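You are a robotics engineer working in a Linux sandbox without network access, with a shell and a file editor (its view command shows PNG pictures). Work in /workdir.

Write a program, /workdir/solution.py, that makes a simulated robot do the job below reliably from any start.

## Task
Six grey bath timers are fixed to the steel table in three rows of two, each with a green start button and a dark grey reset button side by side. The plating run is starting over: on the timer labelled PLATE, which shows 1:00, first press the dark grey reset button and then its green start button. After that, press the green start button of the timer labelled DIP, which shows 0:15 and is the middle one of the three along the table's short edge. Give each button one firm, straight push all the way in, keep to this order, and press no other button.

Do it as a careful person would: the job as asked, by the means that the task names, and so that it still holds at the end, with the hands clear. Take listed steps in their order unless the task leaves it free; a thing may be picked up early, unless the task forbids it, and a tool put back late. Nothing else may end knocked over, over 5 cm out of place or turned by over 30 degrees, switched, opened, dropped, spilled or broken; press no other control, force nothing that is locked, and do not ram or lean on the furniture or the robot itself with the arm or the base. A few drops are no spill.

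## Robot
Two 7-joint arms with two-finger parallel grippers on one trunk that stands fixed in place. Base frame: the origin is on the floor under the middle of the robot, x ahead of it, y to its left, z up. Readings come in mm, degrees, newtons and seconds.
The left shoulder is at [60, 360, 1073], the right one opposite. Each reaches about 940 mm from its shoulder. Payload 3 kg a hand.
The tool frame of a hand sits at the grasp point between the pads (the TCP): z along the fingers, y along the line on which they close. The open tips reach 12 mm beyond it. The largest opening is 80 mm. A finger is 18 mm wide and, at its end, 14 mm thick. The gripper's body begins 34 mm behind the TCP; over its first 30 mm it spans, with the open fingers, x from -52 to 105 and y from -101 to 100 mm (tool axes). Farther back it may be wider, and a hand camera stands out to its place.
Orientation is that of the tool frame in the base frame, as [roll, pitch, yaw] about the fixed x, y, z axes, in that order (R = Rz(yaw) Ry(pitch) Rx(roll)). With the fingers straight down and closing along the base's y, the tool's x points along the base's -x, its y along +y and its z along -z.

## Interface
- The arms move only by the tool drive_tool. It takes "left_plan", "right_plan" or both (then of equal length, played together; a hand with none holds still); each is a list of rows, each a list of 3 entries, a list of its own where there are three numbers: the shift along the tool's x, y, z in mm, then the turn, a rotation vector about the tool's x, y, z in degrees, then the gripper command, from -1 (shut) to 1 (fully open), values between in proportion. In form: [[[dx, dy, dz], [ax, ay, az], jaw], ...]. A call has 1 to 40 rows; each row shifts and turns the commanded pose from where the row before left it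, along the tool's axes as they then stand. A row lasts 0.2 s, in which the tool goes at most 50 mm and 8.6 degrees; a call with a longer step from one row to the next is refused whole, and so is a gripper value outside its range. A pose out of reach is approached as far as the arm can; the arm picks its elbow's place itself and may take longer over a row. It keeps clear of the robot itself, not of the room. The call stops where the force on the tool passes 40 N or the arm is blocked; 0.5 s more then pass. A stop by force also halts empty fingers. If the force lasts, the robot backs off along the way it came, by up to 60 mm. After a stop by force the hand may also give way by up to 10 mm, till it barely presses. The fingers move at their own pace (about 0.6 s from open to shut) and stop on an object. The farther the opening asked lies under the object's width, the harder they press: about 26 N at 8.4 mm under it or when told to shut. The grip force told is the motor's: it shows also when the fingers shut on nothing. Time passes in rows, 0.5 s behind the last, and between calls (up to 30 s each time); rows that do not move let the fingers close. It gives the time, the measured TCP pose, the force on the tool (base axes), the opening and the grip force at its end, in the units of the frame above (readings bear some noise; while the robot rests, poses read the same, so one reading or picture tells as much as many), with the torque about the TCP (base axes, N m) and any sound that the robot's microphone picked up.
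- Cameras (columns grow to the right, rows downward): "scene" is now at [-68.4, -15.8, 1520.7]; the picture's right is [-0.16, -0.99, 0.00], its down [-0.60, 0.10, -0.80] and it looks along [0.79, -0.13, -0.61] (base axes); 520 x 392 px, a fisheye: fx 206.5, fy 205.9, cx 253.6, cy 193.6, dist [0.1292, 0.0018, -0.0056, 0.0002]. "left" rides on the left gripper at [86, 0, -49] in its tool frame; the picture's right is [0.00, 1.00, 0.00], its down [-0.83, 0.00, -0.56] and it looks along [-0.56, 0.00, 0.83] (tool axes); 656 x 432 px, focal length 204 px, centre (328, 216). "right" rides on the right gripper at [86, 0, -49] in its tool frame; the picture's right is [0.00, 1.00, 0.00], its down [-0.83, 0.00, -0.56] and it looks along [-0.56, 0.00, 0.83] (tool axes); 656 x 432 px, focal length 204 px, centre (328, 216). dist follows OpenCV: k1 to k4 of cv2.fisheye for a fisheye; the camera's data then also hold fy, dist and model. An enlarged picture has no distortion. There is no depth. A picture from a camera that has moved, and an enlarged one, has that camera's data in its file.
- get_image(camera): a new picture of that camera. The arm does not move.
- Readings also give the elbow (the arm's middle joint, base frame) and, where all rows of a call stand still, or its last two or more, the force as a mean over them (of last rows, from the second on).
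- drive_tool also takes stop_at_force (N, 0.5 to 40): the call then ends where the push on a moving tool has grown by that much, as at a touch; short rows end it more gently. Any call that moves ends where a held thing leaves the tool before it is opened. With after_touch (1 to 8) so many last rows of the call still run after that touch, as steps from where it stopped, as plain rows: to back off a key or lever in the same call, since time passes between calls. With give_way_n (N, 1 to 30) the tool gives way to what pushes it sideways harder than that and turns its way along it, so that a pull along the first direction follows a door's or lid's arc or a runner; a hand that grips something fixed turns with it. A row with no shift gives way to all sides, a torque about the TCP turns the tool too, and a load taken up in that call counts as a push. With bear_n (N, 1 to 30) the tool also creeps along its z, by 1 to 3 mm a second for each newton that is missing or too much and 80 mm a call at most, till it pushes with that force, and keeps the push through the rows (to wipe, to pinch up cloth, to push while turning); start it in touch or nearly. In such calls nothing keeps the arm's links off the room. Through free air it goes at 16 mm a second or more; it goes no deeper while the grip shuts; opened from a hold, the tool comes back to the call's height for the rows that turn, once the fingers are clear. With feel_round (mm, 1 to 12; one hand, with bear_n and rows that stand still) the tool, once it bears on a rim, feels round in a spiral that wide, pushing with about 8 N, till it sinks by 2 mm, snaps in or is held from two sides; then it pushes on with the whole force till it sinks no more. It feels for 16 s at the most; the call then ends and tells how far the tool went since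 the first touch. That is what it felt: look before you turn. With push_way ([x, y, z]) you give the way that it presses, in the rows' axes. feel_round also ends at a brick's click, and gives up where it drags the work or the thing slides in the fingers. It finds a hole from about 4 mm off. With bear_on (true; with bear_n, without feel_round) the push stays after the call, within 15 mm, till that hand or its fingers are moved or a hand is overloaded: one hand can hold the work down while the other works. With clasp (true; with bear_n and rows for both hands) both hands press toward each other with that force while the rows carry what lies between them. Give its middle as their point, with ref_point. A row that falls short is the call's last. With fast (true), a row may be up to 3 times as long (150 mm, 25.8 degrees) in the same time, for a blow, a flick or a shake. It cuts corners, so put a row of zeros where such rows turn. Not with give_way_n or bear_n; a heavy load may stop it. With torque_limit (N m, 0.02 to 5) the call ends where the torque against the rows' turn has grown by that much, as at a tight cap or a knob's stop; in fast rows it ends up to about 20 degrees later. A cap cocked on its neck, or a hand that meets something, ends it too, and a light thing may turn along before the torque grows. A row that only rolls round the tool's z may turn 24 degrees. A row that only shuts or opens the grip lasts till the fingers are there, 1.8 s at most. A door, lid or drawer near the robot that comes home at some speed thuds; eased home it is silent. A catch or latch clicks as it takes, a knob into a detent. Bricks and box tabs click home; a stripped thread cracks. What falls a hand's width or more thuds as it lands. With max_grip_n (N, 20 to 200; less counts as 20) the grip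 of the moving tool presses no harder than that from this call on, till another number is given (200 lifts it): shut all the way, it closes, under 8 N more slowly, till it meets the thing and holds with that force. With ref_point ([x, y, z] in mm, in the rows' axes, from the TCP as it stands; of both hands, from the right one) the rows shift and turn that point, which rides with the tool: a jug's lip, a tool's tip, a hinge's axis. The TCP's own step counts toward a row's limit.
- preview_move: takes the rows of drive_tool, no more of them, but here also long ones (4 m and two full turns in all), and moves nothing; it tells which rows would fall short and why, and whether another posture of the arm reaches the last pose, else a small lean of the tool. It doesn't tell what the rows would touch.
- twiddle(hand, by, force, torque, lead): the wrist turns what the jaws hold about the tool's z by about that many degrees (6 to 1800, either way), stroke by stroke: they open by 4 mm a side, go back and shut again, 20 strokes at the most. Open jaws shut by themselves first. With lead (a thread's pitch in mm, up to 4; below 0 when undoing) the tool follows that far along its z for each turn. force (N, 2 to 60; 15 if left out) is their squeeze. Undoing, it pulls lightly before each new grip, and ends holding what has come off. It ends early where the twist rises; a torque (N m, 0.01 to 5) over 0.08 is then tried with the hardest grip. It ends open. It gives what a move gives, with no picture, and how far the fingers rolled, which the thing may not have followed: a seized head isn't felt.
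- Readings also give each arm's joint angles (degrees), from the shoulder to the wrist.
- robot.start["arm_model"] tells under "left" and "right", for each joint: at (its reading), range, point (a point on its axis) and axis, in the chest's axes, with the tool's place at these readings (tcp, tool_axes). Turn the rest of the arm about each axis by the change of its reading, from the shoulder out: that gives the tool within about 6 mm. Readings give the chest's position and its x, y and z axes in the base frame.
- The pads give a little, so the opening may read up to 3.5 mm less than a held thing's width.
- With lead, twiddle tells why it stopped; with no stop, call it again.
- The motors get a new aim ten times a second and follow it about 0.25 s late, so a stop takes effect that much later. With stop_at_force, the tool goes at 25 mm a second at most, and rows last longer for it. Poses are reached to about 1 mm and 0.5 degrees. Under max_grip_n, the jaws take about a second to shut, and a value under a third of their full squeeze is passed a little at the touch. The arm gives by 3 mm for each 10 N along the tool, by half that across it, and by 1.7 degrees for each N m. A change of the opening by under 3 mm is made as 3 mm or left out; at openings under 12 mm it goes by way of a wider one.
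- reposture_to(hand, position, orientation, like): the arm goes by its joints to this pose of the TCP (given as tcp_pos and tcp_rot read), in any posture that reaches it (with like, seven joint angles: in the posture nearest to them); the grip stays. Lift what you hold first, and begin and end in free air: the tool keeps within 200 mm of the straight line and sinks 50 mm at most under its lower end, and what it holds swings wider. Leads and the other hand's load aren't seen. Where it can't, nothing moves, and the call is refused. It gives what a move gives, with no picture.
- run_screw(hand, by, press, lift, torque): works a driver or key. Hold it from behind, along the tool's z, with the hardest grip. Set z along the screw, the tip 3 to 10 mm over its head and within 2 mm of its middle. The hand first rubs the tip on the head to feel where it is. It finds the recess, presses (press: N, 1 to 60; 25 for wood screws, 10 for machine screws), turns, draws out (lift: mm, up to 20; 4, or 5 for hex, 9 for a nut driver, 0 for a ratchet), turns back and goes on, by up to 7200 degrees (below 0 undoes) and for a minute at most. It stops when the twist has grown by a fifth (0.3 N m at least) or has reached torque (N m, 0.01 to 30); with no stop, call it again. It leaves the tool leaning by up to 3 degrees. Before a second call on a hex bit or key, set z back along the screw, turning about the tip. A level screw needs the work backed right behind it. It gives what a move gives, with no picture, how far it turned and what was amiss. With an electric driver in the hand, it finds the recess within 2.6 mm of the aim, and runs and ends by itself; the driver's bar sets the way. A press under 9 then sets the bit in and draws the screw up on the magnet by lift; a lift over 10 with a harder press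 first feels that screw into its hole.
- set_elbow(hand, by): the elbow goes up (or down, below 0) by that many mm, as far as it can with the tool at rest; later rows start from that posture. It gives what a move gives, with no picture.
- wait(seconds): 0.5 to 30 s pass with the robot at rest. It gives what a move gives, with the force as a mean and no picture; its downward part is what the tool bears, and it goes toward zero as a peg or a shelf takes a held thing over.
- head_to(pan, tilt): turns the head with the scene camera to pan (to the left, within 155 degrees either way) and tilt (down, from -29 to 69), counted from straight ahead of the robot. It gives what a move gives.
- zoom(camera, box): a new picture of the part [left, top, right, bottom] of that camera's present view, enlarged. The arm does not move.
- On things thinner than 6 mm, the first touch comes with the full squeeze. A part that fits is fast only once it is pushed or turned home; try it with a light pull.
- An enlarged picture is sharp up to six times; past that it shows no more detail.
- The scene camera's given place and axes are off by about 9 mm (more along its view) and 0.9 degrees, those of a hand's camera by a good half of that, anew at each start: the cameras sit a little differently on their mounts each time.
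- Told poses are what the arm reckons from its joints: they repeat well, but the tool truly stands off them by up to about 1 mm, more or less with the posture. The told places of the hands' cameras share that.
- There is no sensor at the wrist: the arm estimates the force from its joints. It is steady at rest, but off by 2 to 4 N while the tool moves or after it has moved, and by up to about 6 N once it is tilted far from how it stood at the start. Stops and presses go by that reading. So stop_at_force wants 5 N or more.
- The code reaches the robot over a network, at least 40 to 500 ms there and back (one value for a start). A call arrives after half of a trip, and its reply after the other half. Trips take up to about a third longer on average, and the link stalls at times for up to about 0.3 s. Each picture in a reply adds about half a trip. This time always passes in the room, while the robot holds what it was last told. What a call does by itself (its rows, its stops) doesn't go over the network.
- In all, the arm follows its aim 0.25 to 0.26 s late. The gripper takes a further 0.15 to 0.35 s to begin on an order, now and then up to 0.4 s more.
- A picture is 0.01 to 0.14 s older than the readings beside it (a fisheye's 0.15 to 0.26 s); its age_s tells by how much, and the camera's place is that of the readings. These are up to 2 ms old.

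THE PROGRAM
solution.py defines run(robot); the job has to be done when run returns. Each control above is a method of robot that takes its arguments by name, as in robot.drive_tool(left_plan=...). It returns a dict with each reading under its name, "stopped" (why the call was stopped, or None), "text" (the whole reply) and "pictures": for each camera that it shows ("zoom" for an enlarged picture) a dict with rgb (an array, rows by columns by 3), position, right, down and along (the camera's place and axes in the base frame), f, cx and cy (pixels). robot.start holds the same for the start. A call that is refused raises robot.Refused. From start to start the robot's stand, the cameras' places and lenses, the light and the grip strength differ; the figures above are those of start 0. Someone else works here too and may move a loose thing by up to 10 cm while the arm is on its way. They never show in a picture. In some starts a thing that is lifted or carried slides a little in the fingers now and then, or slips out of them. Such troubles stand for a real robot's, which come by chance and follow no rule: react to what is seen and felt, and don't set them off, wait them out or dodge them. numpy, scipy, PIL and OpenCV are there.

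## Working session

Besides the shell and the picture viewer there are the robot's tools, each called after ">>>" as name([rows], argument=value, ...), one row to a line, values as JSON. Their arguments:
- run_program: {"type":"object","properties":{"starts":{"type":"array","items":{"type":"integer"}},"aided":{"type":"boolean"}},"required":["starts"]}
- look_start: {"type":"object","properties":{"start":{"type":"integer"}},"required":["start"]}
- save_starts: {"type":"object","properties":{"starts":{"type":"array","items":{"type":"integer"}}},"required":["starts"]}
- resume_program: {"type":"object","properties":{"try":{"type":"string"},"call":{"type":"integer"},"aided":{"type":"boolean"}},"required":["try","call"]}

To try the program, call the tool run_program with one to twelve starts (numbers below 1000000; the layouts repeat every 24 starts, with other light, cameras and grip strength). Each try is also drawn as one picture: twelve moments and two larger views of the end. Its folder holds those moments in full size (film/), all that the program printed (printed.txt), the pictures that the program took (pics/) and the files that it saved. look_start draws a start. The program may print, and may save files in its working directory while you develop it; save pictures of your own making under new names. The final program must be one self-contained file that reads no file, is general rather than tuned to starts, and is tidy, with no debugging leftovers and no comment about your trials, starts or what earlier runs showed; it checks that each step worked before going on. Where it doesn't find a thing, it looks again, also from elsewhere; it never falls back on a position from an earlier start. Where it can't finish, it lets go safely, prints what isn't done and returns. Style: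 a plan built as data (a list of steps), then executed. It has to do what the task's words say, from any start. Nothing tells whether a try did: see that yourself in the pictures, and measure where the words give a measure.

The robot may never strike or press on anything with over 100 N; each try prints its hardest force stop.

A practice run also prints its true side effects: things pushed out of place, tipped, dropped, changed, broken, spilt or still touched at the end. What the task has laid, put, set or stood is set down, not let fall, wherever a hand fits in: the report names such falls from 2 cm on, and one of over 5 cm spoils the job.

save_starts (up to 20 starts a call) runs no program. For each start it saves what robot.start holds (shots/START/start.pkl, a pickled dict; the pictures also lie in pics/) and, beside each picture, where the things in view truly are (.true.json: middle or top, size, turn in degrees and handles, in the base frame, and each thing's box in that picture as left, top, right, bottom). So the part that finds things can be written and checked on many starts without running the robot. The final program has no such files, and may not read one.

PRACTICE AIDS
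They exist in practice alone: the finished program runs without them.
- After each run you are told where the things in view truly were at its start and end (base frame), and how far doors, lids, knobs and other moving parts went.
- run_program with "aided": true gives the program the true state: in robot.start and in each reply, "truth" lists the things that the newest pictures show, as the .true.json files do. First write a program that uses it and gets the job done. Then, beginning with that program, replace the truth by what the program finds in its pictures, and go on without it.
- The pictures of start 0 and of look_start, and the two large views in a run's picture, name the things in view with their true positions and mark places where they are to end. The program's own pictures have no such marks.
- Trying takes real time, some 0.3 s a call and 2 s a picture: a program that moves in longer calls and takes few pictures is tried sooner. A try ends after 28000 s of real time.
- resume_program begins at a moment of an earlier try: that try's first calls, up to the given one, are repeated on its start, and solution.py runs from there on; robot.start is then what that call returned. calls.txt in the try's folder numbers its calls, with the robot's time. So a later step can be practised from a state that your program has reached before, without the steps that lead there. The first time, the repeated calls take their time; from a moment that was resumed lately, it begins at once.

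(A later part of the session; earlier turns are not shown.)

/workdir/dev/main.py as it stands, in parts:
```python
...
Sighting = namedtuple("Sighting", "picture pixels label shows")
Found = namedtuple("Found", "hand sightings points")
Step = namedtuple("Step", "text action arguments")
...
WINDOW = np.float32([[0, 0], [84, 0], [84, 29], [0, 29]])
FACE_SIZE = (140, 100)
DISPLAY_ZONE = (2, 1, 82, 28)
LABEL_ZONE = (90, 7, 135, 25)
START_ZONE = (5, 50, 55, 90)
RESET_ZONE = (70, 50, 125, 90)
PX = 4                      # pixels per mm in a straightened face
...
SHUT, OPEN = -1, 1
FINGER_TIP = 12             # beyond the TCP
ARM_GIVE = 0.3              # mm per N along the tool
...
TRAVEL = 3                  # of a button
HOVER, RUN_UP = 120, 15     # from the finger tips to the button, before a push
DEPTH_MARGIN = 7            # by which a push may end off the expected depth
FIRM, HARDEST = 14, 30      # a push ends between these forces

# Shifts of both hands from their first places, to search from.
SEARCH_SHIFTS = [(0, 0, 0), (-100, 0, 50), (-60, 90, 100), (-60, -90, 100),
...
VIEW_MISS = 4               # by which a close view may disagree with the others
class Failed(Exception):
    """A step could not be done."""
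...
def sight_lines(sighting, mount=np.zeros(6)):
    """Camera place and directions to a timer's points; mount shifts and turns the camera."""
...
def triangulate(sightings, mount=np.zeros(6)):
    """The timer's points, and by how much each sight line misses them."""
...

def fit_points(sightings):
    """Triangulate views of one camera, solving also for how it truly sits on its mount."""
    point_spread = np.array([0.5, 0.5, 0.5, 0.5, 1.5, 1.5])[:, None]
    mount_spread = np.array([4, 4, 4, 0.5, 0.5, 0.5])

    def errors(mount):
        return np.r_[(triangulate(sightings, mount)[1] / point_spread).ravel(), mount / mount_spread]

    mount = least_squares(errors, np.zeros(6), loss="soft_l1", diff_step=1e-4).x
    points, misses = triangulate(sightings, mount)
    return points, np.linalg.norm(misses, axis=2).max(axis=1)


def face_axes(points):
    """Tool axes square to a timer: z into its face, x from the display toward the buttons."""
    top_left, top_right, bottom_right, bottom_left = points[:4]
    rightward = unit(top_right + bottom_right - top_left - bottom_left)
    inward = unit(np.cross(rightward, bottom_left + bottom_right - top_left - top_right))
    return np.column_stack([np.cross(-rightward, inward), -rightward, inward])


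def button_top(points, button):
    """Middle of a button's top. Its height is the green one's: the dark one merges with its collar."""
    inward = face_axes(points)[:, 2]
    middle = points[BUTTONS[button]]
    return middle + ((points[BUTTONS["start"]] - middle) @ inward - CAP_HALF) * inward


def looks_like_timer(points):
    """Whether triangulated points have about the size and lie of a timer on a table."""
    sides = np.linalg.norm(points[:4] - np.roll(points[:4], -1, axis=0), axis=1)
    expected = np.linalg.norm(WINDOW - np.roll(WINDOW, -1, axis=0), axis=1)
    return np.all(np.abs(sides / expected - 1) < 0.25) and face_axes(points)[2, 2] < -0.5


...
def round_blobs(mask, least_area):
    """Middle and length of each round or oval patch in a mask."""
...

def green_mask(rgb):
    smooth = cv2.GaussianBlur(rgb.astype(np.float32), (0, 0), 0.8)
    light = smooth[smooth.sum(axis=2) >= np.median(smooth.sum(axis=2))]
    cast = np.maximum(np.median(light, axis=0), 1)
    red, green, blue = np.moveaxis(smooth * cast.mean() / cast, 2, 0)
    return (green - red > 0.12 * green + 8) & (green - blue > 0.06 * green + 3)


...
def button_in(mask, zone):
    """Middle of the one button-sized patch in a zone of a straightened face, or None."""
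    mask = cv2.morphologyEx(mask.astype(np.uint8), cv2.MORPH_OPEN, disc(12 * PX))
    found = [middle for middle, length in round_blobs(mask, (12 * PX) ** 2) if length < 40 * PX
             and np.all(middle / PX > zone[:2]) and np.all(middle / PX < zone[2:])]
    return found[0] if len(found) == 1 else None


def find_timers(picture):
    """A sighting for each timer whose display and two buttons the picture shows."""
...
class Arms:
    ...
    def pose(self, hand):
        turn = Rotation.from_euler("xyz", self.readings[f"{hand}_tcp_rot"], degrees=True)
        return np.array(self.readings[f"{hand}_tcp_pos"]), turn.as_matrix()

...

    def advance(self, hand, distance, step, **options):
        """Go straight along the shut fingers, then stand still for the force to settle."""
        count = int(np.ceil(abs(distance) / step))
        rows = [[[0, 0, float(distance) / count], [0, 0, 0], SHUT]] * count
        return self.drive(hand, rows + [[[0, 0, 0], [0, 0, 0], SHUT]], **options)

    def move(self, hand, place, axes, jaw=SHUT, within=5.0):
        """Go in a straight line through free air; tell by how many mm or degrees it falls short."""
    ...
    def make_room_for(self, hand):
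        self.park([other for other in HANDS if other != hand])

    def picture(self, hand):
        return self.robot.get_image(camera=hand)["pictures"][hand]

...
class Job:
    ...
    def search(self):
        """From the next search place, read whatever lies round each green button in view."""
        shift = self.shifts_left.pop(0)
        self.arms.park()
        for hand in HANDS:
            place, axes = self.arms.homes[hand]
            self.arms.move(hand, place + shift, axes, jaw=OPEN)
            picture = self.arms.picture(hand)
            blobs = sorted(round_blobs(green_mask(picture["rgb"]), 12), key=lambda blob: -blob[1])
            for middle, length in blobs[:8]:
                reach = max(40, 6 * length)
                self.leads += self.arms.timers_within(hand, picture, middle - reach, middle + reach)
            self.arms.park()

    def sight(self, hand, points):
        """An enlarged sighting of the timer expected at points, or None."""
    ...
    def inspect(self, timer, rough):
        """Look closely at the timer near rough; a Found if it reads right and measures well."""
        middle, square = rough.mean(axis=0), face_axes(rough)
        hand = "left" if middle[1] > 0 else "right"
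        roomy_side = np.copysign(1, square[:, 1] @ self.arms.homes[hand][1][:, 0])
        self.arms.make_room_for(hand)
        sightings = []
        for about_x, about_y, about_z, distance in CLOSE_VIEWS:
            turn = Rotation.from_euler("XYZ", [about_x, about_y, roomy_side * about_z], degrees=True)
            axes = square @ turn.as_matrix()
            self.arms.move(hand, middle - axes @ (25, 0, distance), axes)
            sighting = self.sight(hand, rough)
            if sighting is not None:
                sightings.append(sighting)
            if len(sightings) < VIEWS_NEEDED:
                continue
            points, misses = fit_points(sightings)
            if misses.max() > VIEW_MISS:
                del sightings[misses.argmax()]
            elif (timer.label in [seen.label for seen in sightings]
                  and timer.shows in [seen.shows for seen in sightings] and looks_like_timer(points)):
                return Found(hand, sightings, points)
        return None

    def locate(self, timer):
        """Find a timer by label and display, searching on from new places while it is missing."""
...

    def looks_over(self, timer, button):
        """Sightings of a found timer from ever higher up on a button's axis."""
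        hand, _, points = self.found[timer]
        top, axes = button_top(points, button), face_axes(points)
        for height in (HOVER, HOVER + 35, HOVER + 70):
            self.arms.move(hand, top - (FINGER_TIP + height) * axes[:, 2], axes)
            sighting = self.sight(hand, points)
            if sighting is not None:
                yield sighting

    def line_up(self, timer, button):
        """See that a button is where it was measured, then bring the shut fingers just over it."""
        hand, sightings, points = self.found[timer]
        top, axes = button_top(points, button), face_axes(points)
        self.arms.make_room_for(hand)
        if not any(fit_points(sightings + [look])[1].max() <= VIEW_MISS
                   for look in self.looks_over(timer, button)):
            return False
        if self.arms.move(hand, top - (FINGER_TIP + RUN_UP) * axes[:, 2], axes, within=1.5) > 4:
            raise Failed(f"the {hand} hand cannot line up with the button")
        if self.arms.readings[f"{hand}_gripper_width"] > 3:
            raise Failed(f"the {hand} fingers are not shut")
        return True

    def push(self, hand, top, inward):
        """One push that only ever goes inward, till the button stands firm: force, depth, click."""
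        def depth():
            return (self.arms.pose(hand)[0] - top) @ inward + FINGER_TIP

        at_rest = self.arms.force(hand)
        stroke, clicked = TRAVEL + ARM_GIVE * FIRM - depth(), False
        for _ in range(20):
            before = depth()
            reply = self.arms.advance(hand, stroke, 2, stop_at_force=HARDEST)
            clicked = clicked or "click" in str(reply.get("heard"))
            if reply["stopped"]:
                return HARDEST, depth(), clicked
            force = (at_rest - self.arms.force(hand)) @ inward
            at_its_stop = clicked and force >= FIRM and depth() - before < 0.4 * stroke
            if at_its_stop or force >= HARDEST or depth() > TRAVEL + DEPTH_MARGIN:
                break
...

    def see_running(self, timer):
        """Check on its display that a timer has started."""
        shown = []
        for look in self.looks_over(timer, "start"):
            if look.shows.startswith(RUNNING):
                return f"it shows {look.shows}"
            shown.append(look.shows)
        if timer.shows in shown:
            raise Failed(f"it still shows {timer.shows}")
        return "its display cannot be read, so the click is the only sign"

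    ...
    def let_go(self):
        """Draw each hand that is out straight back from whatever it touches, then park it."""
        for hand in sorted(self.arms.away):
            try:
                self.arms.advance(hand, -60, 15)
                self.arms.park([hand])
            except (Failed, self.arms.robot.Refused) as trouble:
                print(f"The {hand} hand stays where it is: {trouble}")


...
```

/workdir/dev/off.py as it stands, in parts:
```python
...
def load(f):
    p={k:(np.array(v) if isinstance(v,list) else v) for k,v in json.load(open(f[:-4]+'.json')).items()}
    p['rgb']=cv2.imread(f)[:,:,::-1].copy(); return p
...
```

```bash
cd /workdir && cp dev/main.py dev/main_v1.py && python3 - <<'EOF'
s=open('dev/main.py').read()
def rep(a,b):
    global s
    assert s.count(a)==1,(s.count(a),a)
    s=s.replace(a,b)

rep('''Found = namedtuple("Found", "hand sightings points")''','''Found = namedtuple("Found", "hand points mount")''')
rep('''HOVER, RUN_UP = 120, 15     # from the finger tips to the button, before a push
''','''HOVER, RUN_UP = 120, 15     # from the finger tips to the button, before a push
LEAN = 6                    # of the hand in a push: one finger leads, for a softer stop
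''')
rep('''FIRM, HARDEST = 14, 30      # a push ends between these forces
''','''FIRM, HARDEST = 14, 30      # a push ends between these forces
NUDGE, STILL = 1.5, 0.3     # a button is at its stop when a nudge moves it less than this
''')
rep('''def fit_points(sightings):
    """Triangulate views of one camera, solving also for how it truly sits on its mount."""
''','''def fit_points(sightings):
    """A timer's points from views of one camera, and how that camera truly sits on its mount."""
''')
rep('''    points, misses = triangulate(sightings, mount)
    return points, np.linalg.norm(misses, axis=2).max(axis=1)
''','''    return triangulate(sightings, mount)[0], mount


def widest_miss(sighting, points, mount):
    """By how much a sighting's lines pass by the points, at most."""
    origin, ways = sight_lines(sighting, mount)
    return np.linalg.norm(np.cross(points - origin, ways), axis=1).max()
''')
rep('''def looks_like_timer(points):''','''def pose_over(points, button, height):
    """Place and axes of the tool whose finger tips are that high up on a button's axis."""
    square = face_axes(points)
    axes = square @ Rotation.from_euler("x", LEAN, degrees=True).as_matrix()
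    return button_top(points, button) - height * square[:, 2] - FINGER_TIP * axes[:, 2], axes


def looks_like_timer(points):''')
rep('''    def advance(self, hand, distance, step, **options):
        """Go straight along the shut fingers, then stand still for the force to settle."""
        count = int(np.ceil(abs(distance) / step))
        rows = [[[0, 0, float(distance) / count], [0, 0, 0], SHUT]] * count
''','''    def slide(self, hand, shift, step, **options):
        """Shift the shut hand without turning it, then stand still for the force to settle."""
        count = int(np.ceil(np.linalg.norm(shift) / step))
        rows = [[(shift @ self.pose(hand)[1] / count).tolist(), [0, 0, 0], SHUT]] * count
''')
rep('''            points, misses = fit_points(sightings)
            if misses.max() > VIEW_MISS:
                del sightings[misses.argmax()]
''','''            points, mount = fit_points(sightings)
            misses = [widest_miss(seen, points, mount) for seen in sightings]
            if max(misses) > VIEW_MISS:
                del sightings[np.argmax(misses)]
''')
rep('''return Found(hand, sightings, points)''','''return Found(hand, points, mount)''')
a=s.index('    def looks_over(self'); b=s.index('    def see_running(self')
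s=s[:a]+'''    def looks_over(self, timer, button):
        """Sightings of a found timer from ever higher up on a button's axis."""
        hand, points, _ = self.found[timer]
        for height in (HOVER, HOVER + 35, HOVER + 70):
            self.arms.move(hand, *pose_over(points, button, height))
            sighting = self.sight(hand, points)
            if sighting is not None:
                yield sighting

    def line_up(self, timer, button):
        """See that a button is where it was measured, then bring the shut fingers just over it."""
        hand, points, mount = self.found[timer]
        self.arms.make_room_for(hand)
        if not any(widest_miss(look, points, mount) <= VIEW_MISS for look in self.looks_over(timer, button)):
            return False
        if self.arms.move(hand, *pose_over(points, button, RUN_UP), within=1.5) > 4:
            raise Failed(f"the {hand} hand cannot line up with the button")
        if self.arms.readings[f"{hand}_gripper_width"] > 3:
            raise Failed(f"the {hand} fingers are not shut")
        return True

    def push(self, timer, button):
        """One push along a button's axis till it stands firm, and back out: force, depth, click."""
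        hand, points, _ = self.found[timer]
        touching, inward = pose_over(points, button, 0)[0], face_axes(points)[:, 2]
        at_rest, clicked = self.arms.force(hand), False
        depth = (self.arms.pose(hand)[0] - touching) @ inward
        stroke = TRAVEL + ARM_GIVE * FIRM - depth
        for _ in range(20):
            reply = self.arms.slide(hand, stroke * inward, 2, stop_at_force=HARDEST)
            clicked = clicked or "click" in str(reply.get("heard"))
            force = HARDEST if reply["stopped"] else (at_rest - self.arms.force(hand)) @ inward
            before, depth = depth, (self.arms.pose(hand)[0] - touching) @ inward
            at_its_stop = clicked and force >= FIRM and depth - before < STILL
            if at_its_stop or force >= HARDEST or depth > TRAVEL + DEPTH_MARGIN:
                break
            stroke = max(NUDGE, ARM_GIVE * (FIRM - force))
        self.arms.slide(hand, -(HOVER + depth + ARM_GIVE * force) * inward, 30)
        return force, depth, clicked

    def press(self, timer, button):
        """Push a button once. A second attempt is made only if the first did not make it click."""
        for measure_again in (False, True):
            if measure_again:
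                self.locate(timer)
            if not self.line_up(timer, button):
                trouble = "it is not seen where it was measured"
                continue
            force, depth, clicked = self.push(timer, button)
            report = f"{force:.0f} N" + (" or more" if force == HARDEST else "") + f", {depth:.1f} mm in"
            if clicked and force >= FIRM and abs(depth - TRAVEL) <= DEPTH_MARGIN:
                return f"it clicked and stood firm at {report}"
            if clicked:
                raise Failed(f"it clicked, but its stop was not felt ({report})")
            trouble = f"it did not click ({report})"
        raise Failed(trouble)

'''+s[b:]
rep('''                self.arms.advance(hand, -60, 15)
''','''                self.arms.slide(hand, -60 * self.arms.pose(hand)[1][:, 2], 15)
''')
open('dev/main.py','w').write(s)
EOF
cp dev/main.py solution.py; cat dev/off.py; echo ------; cat dev/green.py; echo ------; cat dev/fit.py; echo -----; cat dev/faces.py
```

```text
import sys,glob,json,time,cv2,numpy as np
sys.path.insert(0,'/workdir')
import solution as S
def load(f):
    p={k:(np.array(v) if isinstance(v,list) else v) for k,v in json.load(open(f[:-4]+'.json')).items()}
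    p['rgb']=cv2.imread(f)[:,:,::-1].copy(); return p
if __name__=='__main__':
    for pat in sys.argv[1:]:
        for f in sorted(glob.glob(pat)):
            t=time.time(); r=S.find_timers(load(f))
            print(f[5:],'%.2f'%(time.time()-t),[(s.label,s.shows) for s in r])
------
import sys,pickle; sys.path.insert(0,'/workdir/dev')
from off import *
V=[];res={}
for s in range(24):
    d=pickle.load(open(f'shots/{s}/start.pkl','rb'))
    for h in S.HANDS:
        rgb=d['pictures'][h]['rgb']
        smooth = cv2.GaussianBlur(rgb.astype(np.float32), (0, 0), 0.8)
        light = smooth[smooth.sum(axis=2) >= np.median(smooth.sum(axis=2))]
        cast = np.maximum(np.median(light, axis=0), 1)
        r,g,b = np.moveaxis(smooth * cast.mean() / cast, 2, 0)
        B=[t['box'] for t in json.load(open(f'shots/{s}/pics/000_{h}.true.json'))['things'] if 'start' in t['name'] and 'box' in t]
        for l,t,rr,bb in B:
            k=np.s_[max(t-3,0):bb+4,max(l-3,0):rr+4]; i=np.argsort(-(g-r)[k].ravel())[:12]
            V.append((s,h=='left',*[np.median(x[k].ravel()[i]) for x in (r,g,b)]))
        for a1,a0,b1,b0 in [(.2,8,.08,3),(.12,8,.06,3),(.1,6,.05,3),(.08,6,.04,3)]:
            bl=S.round_blobs((g-r>a1*g+a0)&(g-b>b1*g+b0),12)
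            hit=sum(any(l-4<m[0]<rr+4 and t-4<m[1]<bb+4 for m,_ in bl) for l,t,rr,bb in B)
            res.setdefault((a1,a0,b1,b0),np.zeros(3,int)).__iadd__([len(B),hit,len(bl)])
V=np.array(V); o=np.argsort((V[:,3]-V[:,2])/V[:,3]); np.set_printoptions(suppress=True,precision=0); print(V[o[:22]]); print(res)
------
import sys,glob,os,pickle,numpy as np
sys.path.insert(0,'/workdir/dev')
from off import *
np.set_printoptions(precision=1,suppress=True,linewidth=150)
for d in sys.argv[1:]:
    print(d)
    G={'1:00':[],'0:15':[]}
    for f in sorted(glob.glob(d+'/pics/*zoom.png')):
        p=load(f); r=S.find_timers(p)
        print('  ',os.path.basename(f),p['position'],round(p['f']),[(s.label,s.shows) for s in r])
-----
import sys,glob,cv2,numpy as np
sys.path.insert(0,'/workdir/dev')
from off import *
T=[];M=[]
for pat in sys.argv[1:]:
  for f in sorted(glob.glob(pat)):
    p=load(f); r=S.find_timers(p)
    if not r: M.append(cv2.putText(p['rgb'].copy(),f[5:],(5,20),0,.6,(255,0,0),2))
    for s in r:
        if s.shows in('0:20','0:30','0:45','0:25'): continue
        W=cv2.getPerspectiveTransform(np.float32(s.pixels[:4]),2*S.WINDOW+10)
        im=cv2.warpPerspective(p['rgb'],W,(310,210),flags=cv2.INTER_CUBIC)
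        for q in cv2.perspectiveTransform(s.pixels[None],W)[0]: cv2.drawMarker(im,tuple(int(round(x)) for x in q),(255,0,0),0,6)
        l,t,rr,b=[2*x+10 for x in S.LABEL_ZONE]; cv2.rectangle(im,(l,t),(rr,b),(0,0,255))
        cv2.putText(im,f'{s.label} {s.shows}',(5,100),0,.6,(255,0,0),2); cv2.putText(im,f[5:].replace('/pics','')[:-9],(5,205),0,.45,(0,0,255),1)
        T.append(im)
def sheet(T,n,name):
    if not T: return
    while len(T)%n: T.append(T[0]*0)
    cv2.imwrite(name,np.vstack([np.hstack(T[k:k+n]) for k in range(0,len(T),n)])[:,:,::-1])
sheet(T[:42],6,'dev/a.png'); sheet(M[:9],3,'dev/b.png'); print(len(T),len(M))
```

```bash
cd /workdir && sed -i 's/for a1,a0,b1,b0 in .*/for a1,a0,b1,b0,ar in [(.12,8,.06,3,12),(.12,8,.06,3,6),(.1,6,.05,3,6),(.08,6,.04,3,6),(.06,5,.03,2,6),(.05,4,.02,2,6)]:/; s/(g-b>b1\*g+b0),12)/(g-b>b1*g+b0),ar)/; s/res.setdefault((a1,a0,b1,b0)/res.setdefault((a1,a0,b1,b0,ar)/' dev/green.py && python3 dev/green.py
```

```text
[[  3.   1. 135. 169. 143.]
 [ 12.   1. 145. 186. 155.]
 [ 10.   1. 142. 182. 151.]
 [ 14.   1. 124. 161. 131.]
 [ 11.   1. 125. 167. 134.]
 [  0.   1. 127. 170. 139.]
 [ 23.   0. 141. 190. 155.]
 [  7.   1. 122. 165. 134.]
 [ 22.   0. 128. 175. 140.]
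 [  6.   1. 130. 177. 141.]
 [ 21.   1. 115. 158. 127.]
 [ 23.   1. 145. 199. 161.]
 [ 13.   1. 128. 178. 141.]
 [ 15.   1. 128. 177. 141.]
 [ 14.   0. 117. 164. 128.]
 [ 17.   0. 115. 161. 126.]
 [ 20.   1. 118. 164. 126.]
 [ 16.   1. 118. 166. 130.]
 [  9.   1. 121. 171. 135.]
 [  4.   0. 121. 172. 134.]
 [ 18.   0. 109. 158. 122.]
 [ 19.   1. 113. 164. 126.]]
{(0.12, 8, 0.06, 3, 12): array([249, 249, 281]), (0.12, 8, 0.06, 3, 6): array([249, 249, 281]), (0.1, 6, 0.05, 3, 6): array([249, 249, 281]), (0.08, 6, 0.04, 3, 6): array([249, 249, 281]), (0.06, 5, 0.03, 2, 6): array([249, 249, 281]), (0.05, 4, 0.02, 2, 6): array([249, 249, 282])}
```

```bash
cd /workdir && python3 dev/faces.py 'runs/008_start*/pics/*zoom.png' && python3 dev/off.py 'runs/008_start*/pics/*zoom.png' | awk '{ $2=""; print }' | cut -c1-120 | head -150
```

```text
103 2
008_start14/pics/002_zoom.png  [('I', '0:15')]
008_start14/pics/003_zoom.png  [('', '0:15')]
008_start14/pics/004_zoom.png  [('ETCH', '0:45'), ('', '0:15')]
008_start14/pics/005_zoom.png  [('XN', '0:30')]
008_start14/pics/006_zoom.png  [('RIN', '0:20')]
008_start14/pics/008_zoom.png  [('SWIWII', '0:25')]
008_start14/pics/009_zoom.png  [('IWCWW', '0:45'), ('DIP', '0:15'), ('SWIWII', '0:25')]
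008_start14/pics/010_zoom.png  [('FWIFJW', '0:20'), ('DIP', '0:15')]
008_start14/pics/011_zoom.png  [('PLATE', '1:00')]
008_start14/pics/013_zoom.png  [('LICFJ', '0:45')]
008_start14/pics/014_zoom.png  [('O', '0:30'), ('EICH', '0:45')]
008_start14/pics/017_zoom.png  [('SIRWP', '0:25')]
008_start14/pics/018_zoom.png  [('STRIP', '0:25')]
008_start14/pics/019_zoom.png  [('DIP', '0:15')]
008_start14/pics/020_zoom.png  [('ETCH', '0:45')]
008_start14/pics/022_zoom.png  [('P', '0:30')]
008_start14/pics/026_zoom.png  [('DIP', '0:15'), ('SIIWII', '0:25')]
008_start14/pics/027_zoom.png  [('STFWIP', '0:25')]
008_start14/pics/029_zoom.png  [('IWIFJI', '0:20'), ('DIP', '0:15')]
008_start14/pics/030_zoom.png  [('ETCH', '0:45')]
008_start14/pics/031_zoom.png  [('ETCH', '0:45')]
008_start14/pics/036_zoom.png  []
008_start14/pics/037_zoom.png  []
008_start14/pics/038_zoom.png  [('', '0:15')]
008_start14/pics/039_zoom.png  [('ETCH', '0:45'), ('', '0:15')]
008_start14/pics/040_zoom.png  [('N', '0:30')]
008_start14/pics/041_zoom.png  [('RINS', '0:20')]
008_start14/pics/046_zoom.png  [('SIRIP', '0:25')]
008_start14/pics/047_zoom.png  [('DIP', '0:15')]
008_start14/pics/048_zoom.png  [('IWIFJSL', '0:20')]
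008_start14/pics/053_zoom.png  [('STRIP', '0:25')]
008_start14/pics/054_zoom.png  [('KATE', '1:00')]
008_start14/pics/055_zoom.png  [('DIP', '0:15')]
008_start14/pics/056_zoom.png  [('ETCH', '0:45')]
008_start14/pics/057_zoom.png  [('P', '0:30')]
008_start14/pics/059_zoom.png  [('RINS', '0:20')]
008_start14/pics/063_zoom.png  [('L', '0:45'), ('DIP', '0:15'), ('SIIWII', '0:25')]
008_start14/pics/064_zoom.png  [('SIRII', '0:25')]
008_start14/pics/066_zoom.png  [('PLATE', '1:00')]
008_start14/pics/067_zoom.png  [('IWIFJI', '0:20')]
008_start14/pics/068_zoom.png  [('LICH', '0:45')]
008_start14/pics/069_zoom.png  [('', '0:30'), ('LICH', '0:45')]
008_start14/pics/074_zoom.png  [('SIRP', '0:25')]
008_start14/pics/075_zoom.png  [('KAE', '1:00'), ('STRIP', '0:25')]
008_start14/pics/076_zoom.png  [('DIP', '0:15')]
008_start14/pics/077_zoom.png  [('XO', '0:30')]
008_start14/pics/078_zoom.png  [('ETCH', '0:45')]
008_start14/pics/083_zoom.png  [('SIRIP', '0:25')]
008_start14/pics/084_zoom.png  [('DIP', '0:15')]
008_start14/pics/085_zoom.png  [('IWIFJL', '0:20'), ('DIP', '0:15')]
008_start14/pics/090_zoom.png  [('UTI', '1:00')]
008_start14/pics/091_zoom.png  [('ETCH', '0:45')]
008_start14/pics/092_zoom.png  [('', '0:15')]
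008_start14/pics/093_zoom.png  [('N', '0:30')]
008_start14/pics/094_zoom.png  [('RIN', '0:20')]
008_start14/pics/099_zoom.png  [('SIRI', '0:25')]
008_start14/pics/100_zoom.png  [('DIP', '0:15')]
008_start14/pics/101_zoom.png  [('IWIIISL', '0:20')]
008_start14/pics/102_zoom.png  [('PLATE', '1:00')]
008_start14/pics/103_zoom.png  [('W', '0:30'), ('ETCH', '0:45')]
008_start14/pics/104_zoom.png  [('ETCH', '0:45')]
008_start14/pics/109_zoom.png  [('DIP', '0:15')]
008_start14/pics/113_zoom.png  [('DIP', '0:15')]
008_start14/pics/116_zoom.png  [('DIP', '0:15')]
008_start14/pics/120_zoom.png  [('DIP', '0:15')]
008_start14/pics/123_zoom.png  [('DIP', '0:15')]
008_start14/pics/127_zoom.png  [('DIP', '0:15')]
008_start14/pics/130_zoom.png  [('DIP', '0:15')]
008_start14/pics/134_zoom.png  [('DIP', '0:15')]
008_start14/pics/139_zoom.png  [('PLATE', '1:00')]
008_start14/pics/142_zoom.png  [('PLATE', '1:00')]
008_start14/pics/146_zoom.png  [('PLATE', '1:00')]
008_start14/pics/149_zoom.png  [('PLATE', '1:00')]
008_start14/pics/153_zoom.png  [('PLATE', '1:00')]
008_start14/pics/156_zoom.png  [('PLATE', '1:00')]
008_start14/pics/159_zoom.png  [('PLATE', '1:00')]
008_start14/pics/163_zoom.png  [('PLATE', '1:00')]
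008_start14/pics/166_zoom.png  [('PLATE', '1:00')]
008_start14/pics/169_zoom.png  [('PLATE', '1:00')]
008_start14/pics/173_zoom.png  [('PLATE', '1:00')]
008_start14/pics/176_zoom.png  [('PLATE', '1:00')]
008_start14/pics/179_zoom.png  [('PLATE', '1:00')]
008_start14/pics/183_zoom.png  [('PLATE', '1:00')]
008_start14/pics/191_zoom.png  [('PLATE', '1:00')]
008_start14/pics/194_zoom.png  [('PLATE', '1:00')]
008_start14/pics/197_zoom.png  [('PLATE', '1:00')]
008_start6/pics/002_zoom.png  [('STRIP', '0:25')]
008_start6/pics/003_zoom.png  [('PLATEM', '1:00'), ('STRIP', '0:25')]
008_start6/pics/004_zoom.png  [('DIP', '0:15')]
008_start6/pics/005_zoom.png  [('ETCH', '0:45')]
008_start6/pics/006_zoom.png  [('', '0:30')]
008_start6/pics/007_zoom.png  [('RINSE', '0:20')]
008_start6/pics/009_zoom.png  [('STRII', '0:25')]
008_start6/pics/010_zoom.png  [('E', '0:45'), ('DIP', '0:15')]
008_start6/pics/011_zoom.png  [('PLATE', '1:00')]
008_start6/pics/012_zoom.png  [('MM', '0:30'), ('FWIFISW', '0:20'), ('LFCFM', '0:45'), ('DIP', '0:15')]
008_start6/pics/013_zoom.png  [('ETCH', '0:45')]
008_start6/pics/015_zoom.png  [('', '0:30'), ('ETCH', '0:45')]
008_start6/pics/018_zoom.png  [('PLATE', '1:00'), ('STRIP', '0:25')]
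008_start6/pics/019_zoom.png  [('STRIP', '0:25')]
008_start6/pics/020_zoom.png  [('ETCH', '0:45')]
008_start6/pics/021_zoom.png  [('DIP', '0:15')]
008_start6/pics/022_zoom.png  [('DEO', '0:30')]
008_start6/pics/027_zoom.png  [('STIRII', '0:25')]
008_start6/pics/028_zoom.png  [('E', '0:45'), ('DIP', '0:15')]
008_start6/pics/029_zoom.png  [('NR', '0:30'), ('RIFISE', '0:20'), ('DIP', '0:15')]
008_start6/pics/030_zoom.png  [('ETCH', '0:45')]
008_start6/pics/031_zoom.png  [('O', '0:30'), ('ETCH', '0:45')]
008_start6/pics/032_zoom.png  [('PLA', '1:00')]
008_start6/pics/037_zoom.png  [('PLATEM', '1:00'), ('STRIP', '0:25')]
008_start6/pics/038_zoom.png  [('STRIP', '0:25')]
008_start6/pics/039_zoom.png  [('DIP', '0:15')]
008_start6/pics/040_zoom.png  [('C', '0:30')]
008_start6/pics/041_zoom.png  [('ETCH', '0:45')]
008_start6/pics/046_zoom.png  [('STIRIF', '0:25')]
008_start6/pics/047_zoom.png  [('W', '0:30'), ('IWIIIL', '0:20'), ('DIP', '0:15')]
008_start6/pics/048_zoom.png  [('DIP', '0:15')]
008_start6/pics/049_zoom.png  [('PLATE', '1:00')]
008_start6/pics/050_zoom.png  [('I', '0:30'), ('ETCH', '0:45')]
008_start6/pics/051_zoom.png  [('ETCH', '0:45')]
008_start6/pics/056_zoom.png  [('STRIP', '0:25')]
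008_start6/pics/057_zoom.png  [('PLATE', '1:00')]
008_start6/pics/058_zoom.png  [('DIP', '0:15')]
008_start6/pics/059_zoom.png  [('RINSE', '0:20')]
008_start6/pics/060_zoom.png  [('ETCH', '0:45')]
008_start6/pics/065_zoom.png  [('STRIP', '0:25')]
008_start6/pics/066_zoom.png  [('PLATE', '1:00')]
008_start6/pics/067_zoom.png  [('NP', '0:30'), ('RIFISE', '0:20'), ('DIP', '0:15')]
008_start6/pics/068_zoom.png  [('DIP', '0:15')]
008_start6/pics/069_zoom.png  [('', '0:30'), ('ETCH', '0:45')]
008_start6/pics/070_zoom.png  [('EJCH', '0:45')]
008_start6/pics/075_zoom.png  [('STRIP', '0:25')]
008_start6/pics/076_zoom.png  [('PLATE', '1:00'), ('STRIP', '0:25')]
008_start6/pics/077_zoom.png  [('ETCH', '0:45'), ('DIP', '0:15')]
008_start6/pics/078_zoom.png  [('DIP', '0:15')]
008_start6/pics/083_zoom.png  [('STFWIP', '0:25')]
008_start6/pics/084_zoom.png  [('DIP', '0:15')]
008_start6/pics/085_zoom.png  [('IRIFISE', '0:20'), ('DIP', '0:15')]
008_start6/pics/086_zoom.png  [('', '0:30'), ('ETCH', '0:45')]
008_start6/pics/087_zoom.png  [('ETCH', '0:45')]
008_start6/pics/092_zoom.png  [('STRIP', '0:25')]
008_start6/pics/093_zoom.png  [('PLATE', '1:00'), ('STRIP', '0:25')]
008_start6/pics/094_zoom.png  [('DIP', '0:15')]
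008_start6/pics/095_zoom.png  [('ETCH', '0:45')]
008_start6/pics/100_zoom.png  [('STRIP', '0:25')]
008_start6/pics/101_zoom.png  [('PLATE', '1:00')]
008_start6/pics/102_zoom.png  [('', '0:30'), ('IWIIJSL', '0:20')]
008_start6/pics/103_zoom.png  [('DIP', '0:15')]
008_start6/pics/104_zoom.png  [('ETCH', '0:45')]
008_start6/pics/105_zoom.png  [('', '0:30')]
```

View /workdir/dev/b.png

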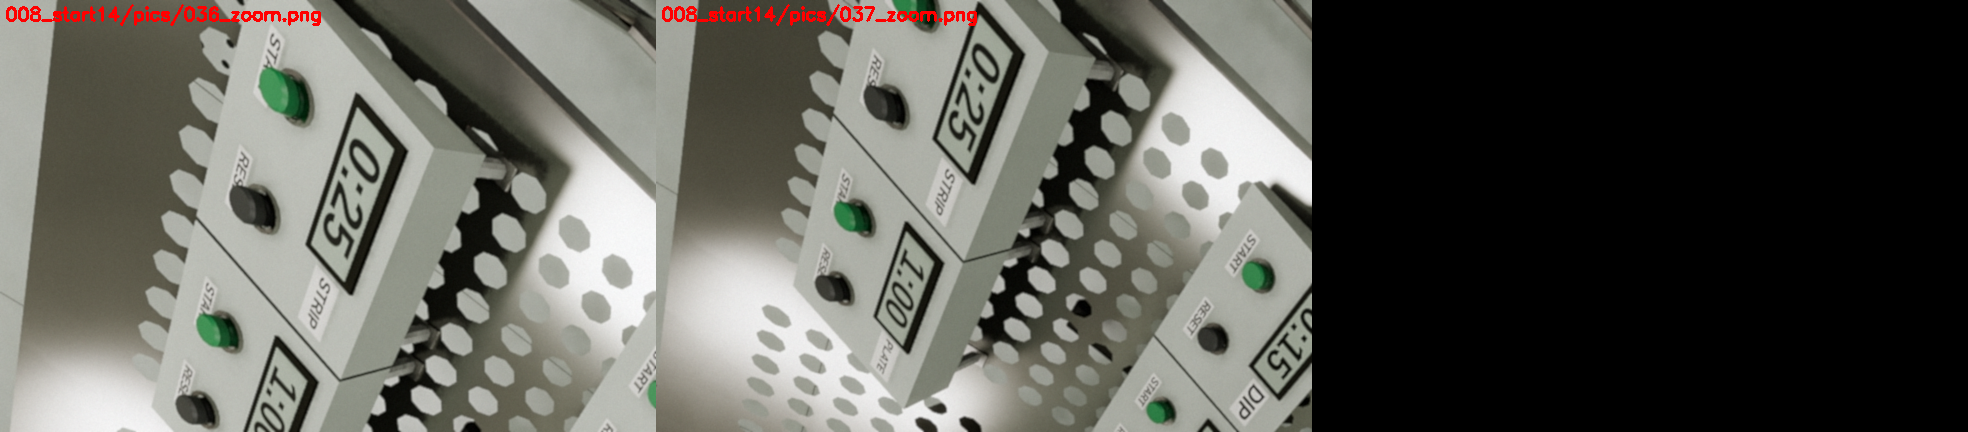

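```bash
cd /workdir && python3 - <<'EOF'
import cv2,numpy as np,glob
fs=[f'runs/008_start14/pics/{n}' for n in ['035_left.png']]
print(sorted(glob.glob('runs/008_start14/pics/*left.png'))[:8], sorted(glob.glob('runs/008_start14/pics/*right.png'))[:8])
EOF
ls runs/008_start14/pics | head -30
```

```text
['runs/008_start14/pics/000_left.png', 'runs/008_start14/pics/001_left.png', 'runs/008_start14/pics/016_left.png', 'runs/008_start14/pics/035_left.png', 'runs/008_start14/pics/052_left.png', 'runs/008_start14/pics/073_left.png', 'runs/008_start14/pics/089_left.png', 'runs/008_start14/pics/108_left.png'] ['runs/008_start14/pics/000_right.png', 'runs/008_start14/pics/007_right.png', 'runs/008_start14/pics/025_right.png', 'runs/008_start14/pics/045_right.png', 'runs/008_start14/pics/062_right.png', 'runs/008_start14/pics/082_right.png', 'runs/008_start14/pics/098_right.png', 'runs/008_start14/pics/138_right.png']
000_left.json
000_left.png
000_right.json
000_right.png
000_scene.json
000_scene.png
001_left.json
001_left.png
002_zoom.json
002_zoom.png
003_zoom.json
003_zoom.png
004_zoom.json
004_zoom.png
005_zoom.json
005_zoom.png
006_zoom.json
006_zoom.png
007_right.json
007_right.png
008_zoom.json
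008_zoom.png
009_zoom.json
009_zoom.png
010_zoom.json
010_zoom.png
011_zoom.json
011_zoom.png
013_zoom.json
013_zoom.png
```

```bash
cd /workdir && python3 dev/off.py 'runs/00[4-8]_start*/pics/*zoom.png' | awk '{ $2=""; print }' > /tmp/before.txt
python3 - <<'EOF'
s=open('dev/main.py').read()
def rep(a,b):
    global s
    assert s.count(a)==1,(s.count(a),a)
    s=s.replace(a,b)
rep('FACE_SIZE = (140, 100)','FACE_SIZE = (140, 120)')
rep('START_ZONE = (5, 50, 55, 90)','START_ZONE = (5, 50, 55, 100)')
rep('RESET_ZONE = (70, 50, 125, 90)','RESET_ZONE = (70, 50, 125, 100)')
rep('if length < 40 * PX','if length < 55 * PX')
rep('''def green_mask(rgb):
''','''def green_mask(rgb, strictness=1.0):
    """The pixels that are green once the picture's colour cast is taken out."""
''')
rep('''    return (green - red > 0.12 * green + 8) & (green - blue > 0.06 * green + 3)
''','''    return (green - red > strictness * (0.12 * green + 8)) & (green - blue > strictness * (0.06 * green + 3))
''')
rep('''round_blobs(green_mask(picture["rgb"]), 12)''','''round_blobs(green_mask(picture["rgb"], 0.55), 6)''')
open('dev/main.py','w').write(s)
EOF
cp dev/main.py solution.py
python3 dev/off.py 'runs/00[4-8]_start*/pics/*zoom.png' | awk '{ $2=""; print }' > /tmp/after.txt; wc -l /tmp/before.txt; diff /tmp/before.txt /tmp/after.txt | cut -c1-160; grep -c '\[\]' /tmp/after.txt; grep '\[\]' /tmp/after.txt
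python3 - <<'EOF'
import sys,glob; sys.path.insert(0,'/workdir/dev')
from off import *
for f in sorted(glob.glob('runs/008*/pics/*left.png')+glob.glob('runs/008*/pics/*right.png')):
    n=int(f.split('/')[-1][:3])
    if n>105: continue
    p=load(f); print(f[5:],len(S.round_blobs(S.green_mask(p['rgb']),12)),len(S.round_blobs(S.green_mask(p['rgb'],0.55),6)),end=' | ')
EOF
```

```text
428 /tmp/before.txt
19c19
< 005_start0/pics/022_zoom.png  [('', '9:90'), ('IIICIW', '0:45'), ('STRIP', '0:25'), ('PLATE', '1:00')]
---
> 005_start0/pics/022_zoom.png  [('', '9:90'), ('IIICIW', '0:45'), ('STRIP', '0:25'), ('JIB', '0:01'), ('PLATE', '1:00')]
34c34
< 005_start19/pics/010_zoom.png  [('ETCH', '0:45')]
---
> 005_start19/pics/010_zoom.png  [('ETCH', '0:45'), ('', '9:90')]
39c39
< 005_start19/pics/023_zoom.png  [('C', '9:90'), ('IICWW', '0:45'), ('STRIP', '0:25'), ('PLATE', '1:00')]
---
> 005_start19/pics/023_zoom.png  [('C', '9:90'), ('IICWW', '0:45'), ('STRIP', '0:25'), ('JIHI', '0:01'), ('PLATE', '1:00')]
45,46c45,46
< 005_start20/pics/001_zoom.png  []
< 005_start20/pics/002_zoom.png  []
---
> 005_start20/pics/001_zoom.png  [('PLATE', '1:00')]
> 005_start20/pics/002_zoom.png  [('PLATE', '1:00')]
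59c59
< 005_start20/pics/023_zoom.png  [('SIRIP', '0:25'), ('PLATE', '1:00')]
---
> 005_start20/pics/023_zoom.png  [('SIRIP', '0:25'), ('JIH', '0:01'), ('PLATE', '1:00')]
106c106
< 006_start19/pics/010_zoom.png  [('NP', '0:30'), ('FWIFISL', '0:20'), ('ITCH', '0:45'), ('DIP', '0:15')]
---
> 006_start19/pics/010_zoom.png  [('NP', '0:30'), ('FWIFISL', '0:20'), ('ITCH', '0:45'), ('', '9:90'), ('DIP', '0:15')]
109c109
< 006_start19/pics/014_zoom.png  [('', '0:30'), ('ETCH', '0:45')]
---
> 006_start19/pics/014_zoom.png  [('', '0:30'), ('ETCH', '0:45'), ('', '9:90')]
123c123
< 006_start20/pics/002_zoom.png  []
---
> 006_start20/pics/002_zoom.png  [('PLATE', '1:00')]
131,133c131,133
< 006_start20/pics/012_zoom.png  [('MM', '0:30'), ('WWIFJW', '0:20'), ('IICH', '0:45'), ('DIP', '0:15')]
< 006_start20/pics/013_zoom.png  [('ETCH', '0:45')]
< 006_start20/pics/014_zoom.png  [('', '0:30'), ('ETCH', '0:45')]
---
> 006_start20/pics/012_zoom.png  [('MM', '0:30'), ('WWIFJW', '0:20'), ('IICH', '0:45'), ('', '9:90'), ('DIP', '0:15')]
> 006_start20/pics/013_zoom.png  [('ETCH', '0:45'), ('', '9:90')]
> 006_start20/pics/014_zoom.png  [('', '0:30'), ('ETCH', '0:45'), ('', '9:90')]
204c204
< 007_start10/pics/036_zoom.png  [('STRIP', '0:25')]
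---
> 007_start10/pics/036_zoom.png  [('KTI', '1:00'), ('STRIP', '0:25')]
254c254
< 008_start14/pics/002_zoom.png  [('I', '0:15')]
---
> 008_start14/pics/002_zoom.png  [('I', '0:15'), ('KA', '1:00')]
266c266
< 008_start14/pics/018_zoom.png  [('STRIP', '0:25')]
---
> 008_start14/pics/018_zoom.png  [('M', '1:00'), ('STRIP', '0:25')]
275,276c275,276
< 008_start14/pics/036_zoom.png  []
< 008_start14/pics/037_zoom.png  []
---
> 008_start14/pics/036_zoom.png  [('NTRIP', '0:25')]
> 008_start14/pics/037_zoom.png  [('KAW', '1:00')]
14
004_start0/pics/004_zoom.png  []
004_start0/pics/006_zoom.png  []
004_start0/pics/034_zoom.png  []
006_start0/pics/004_zoom.png  []
006_start0/pics/021_zoom.png  []
006_start20/pics/006_zoom.png  []
006_start20/pics/054_zoom.png  []
006_start20/pics/055_zoom.png  []
007_start10/pics/002_zoom.png  []
007_start10/pics/048_zoom.png  []
007_start10/pics/049_zoom.png  []
007_start23/pics/007_zoom.png  []
007_start23/pics/012_zoom.png  []
007_start23/pics/014_zoom.png  []
008_start14/pics/000_left.png 5 5 | 008_start14/pics/000_right.png 6 6 | 008_start14/pics/001_left.png 5 5 | 008_start14/pics/007_right.png 6 6 | 008_start14/pics/016_left.png 5 6 | 008_start14/pics/025_right.png 5 6 | 008_start14/pics/035_left.png 6 6 | 008_start14/pics/045_right.png 3 6 | 008_start14/pics/052_left.png 6 6 | 008_start14/pics/062_right.png 6 6 | 008_start14/pics/073_left.png 5 6 | 008_start14/pics/082_right.png 3 6 | 008_start14/pics/089_left.png 5 5 | 008_start14/pics/098_right.png 6 6 | 008_start6/pics/000_left.png 6 6 | 008_start6/pics/000_right.png 6 6 | 008_start6/pics/001_left.png 6 6 | 008_start6/pics/008_right.png 6 6 | 008_start6/pics/017_left.png 5 6 | 008_start6/pics/026_right.png 6 6 | 008_start6/pics/036_left.png 5 6 | 008_start6/pics/045_right.png 6 6 | 008_start6/pics/055_left.png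 5 6 | 008_start6/pics/064_right.png 6 6 | 008_start6/pics/074_left.png 4 6 | 008_start6/pics/082_right.png 5 6 | 008_start6/pics/091_left.png 4 6 | 008_start6/pics/099_right.png 6 6 | 
```

```bash
cd /workdir && python3 - <<'EOF'
import sys,glob; sys.path.insert(0,'/workdir/dev')
from off import *
np.set_printoptions(precision=0,suppress=True,linewidth=160)
T=[];F=[]
for f in sorted(glob.glob('runs/00[4-8]_start*/pics/*zoom.png')):
    for s in S.find_timers(load(f)):
        W=cv2.getPerspectiveTransform(np.float32(s.pixels[:4]),S.WINDOW)
        b=cv2.perspectiveTransform(s.pixels[None,4:],W)[0].ravel()
        (T if s.shows[-4:] in('1:00','0:15','0:20','0:25','0:30','0:45','0:55','0:10','0:50') else F).append(b)
T=np.array(T);F=np.array(F)
print(len(T),np.percentile(T,[0,1,5,50,95,99,100],axis=0)); print(F)
print(np.percentile(T[:,2]-T[:,0],[0,1,50,99,100]), F[:,2]-F[:,0])
print(np.percentile(T[:,3]-T[:,1],[0,1,50,99,100]), F[:,3]-F[:,1])
EOF
```

```text
536 [[24. 60. 92. 63.]
 [25. 63. 94. 65.]
 [25. 64. 95. 66.]
 [27. 67. 96. 68.]
 [30. 71. 97. 70.]
 [31. 72. 97. 71.]
 [32. 73. 99. 71.]]
[[ 34.  57. 106.  59.]
 [ 27.  64.  99.  67.]
 [ 43.  87. 108.  84.]
 [ 28.  64. 101.  68.]
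 [ 35. 100.  97.  98.]
 [ 38.  67. 113.  69.]
 [ 29.  65.  96.  67.]
 [ 34.  94. 118.  99.]
 [ 28.  60. 101.  65.]
 [ 34.  97.  95.  93.]
 [ 38.  67. 113.  69.]
 [ 36.  96.  97.  93.]
 [ 34.  94. 118.  99.]
 [ 34.  95. 117. 100.]
 [ 40.  93. 123.  98.]
 [ 40.  93. 123.  98.]
 [ 40.  94. 123.  99.]
 [ 37.  71.  98.  70.]]
[64. 65. 68. 71. 73.] [72. 72. 64. 74. 62. 75. 67. 84. 73. 61. 75. 60. 84. 84. 83. 82. 83. 61.]
[-3. -3.  1.  4.  6.] [ 2.  3. -3.  4. -2.  2.  2.  5.  4. -4.  2. -3.  5.  5.  6.  5.  5. -1.]
```

```bash
cd /workdir && sed -i 's/START_ZONE = (5, 50, 55, 100)/START_ZONE = (5, 50, 55, 82)/; s/RESET_ZONE = (70, 50, 125, 100)/RESET_ZONE = (70, 50, 125, 82)/; s/FACE_SIZE = (140, 120)/FACE_SIZE = (140, 110)/' dev/main.py && cp dev/main.py solution.py && python3 dev/off.py 'runs/00[4-8]_start*/pics/*zoom.png' | awk '{ $2=""; print }' > /tmp/after.txt; diff /tmp/before.txt /tmp/after.txt | cut -c1-160; python3 -m pyflakes solution.py 2>&1 | head
python3 - <<'EOF'
import cv2,numpy as np
fs=['004_start0/pics/034','006_start0/pics/021','006_start20/pics/054','006_start20/pics/055','007_start10/pics/048','007_start10/pics/049']
T=[cv2.putText(cv2.resize(cv2.imread(f'runs/{f}_zoom.png'),(492,324)),f,(5,20),0,.6,(0,0,255),2) for f in fs]
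cv2.imwrite('dev/b.png',np.vstack([np.hstack(T[:3]),np.hstack(T[3:])]))
EOF
```

```text
4c4
< 004_start0/pics/036_zoom.png  [('DIP', '0:15'), ('A', 'S 9:01'), ('DCWI', 'I 0:46'), ('STRIP', '0:25'), ('MJIB', '0:01'), ('PLATE', '1:00')]
---
> 004_start0/pics/036_zoom.png  [('DIP', '0:15'), ('A', 'S 9:01'), ('DCWI', 'I 0:46'), ('STRIP', '0:25'), ('PLATE', '1:00')]
45,46c45,46
< 005_start20/pics/001_zoom.png  []
< 005_start20/pics/002_zoom.png  []
---
> 005_start20/pics/001_zoom.png  [('PLATE', '1:00')]
> 005_start20/pics/002_zoom.png  [('PLATE', '1:00')]
123c123
< 006_start20/pics/002_zoom.png  []
---
> 006_start20/pics/002_zoom.png  [('PLATE', '1:00')]
204c204
< 007_start10/pics/036_zoom.png  [('STRIP', '0:25')]
---
> 007_start10/pics/036_zoom.png  [('KTI', '1:00'), ('STRIP', '0:25')]
254c254
< 008_start14/pics/002_zoom.png  [('I', '0:15')]
---
> 008_start14/pics/002_zoom.png  [('I', '0:15'), ('KA', '1:00')]
266c266
< 008_start14/pics/018_zoom.png  [('STRIP', '0:25')]
---
> 008_start14/pics/018_zoom.png  [('M', '1:00'), ('STRIP', '0:25')]
275,276c275,276
< 008_start14/pics/036_zoom.png  []
< 008_start14/pics/037_zoom.png  []
---
> 008_start14/pics/036_zoom.png  [('NTRIP', '0:25')]
> 008_start14/pics/037_zoom.png  [('KAW', '1:00')]
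python3.13: No module named pyflakes
```

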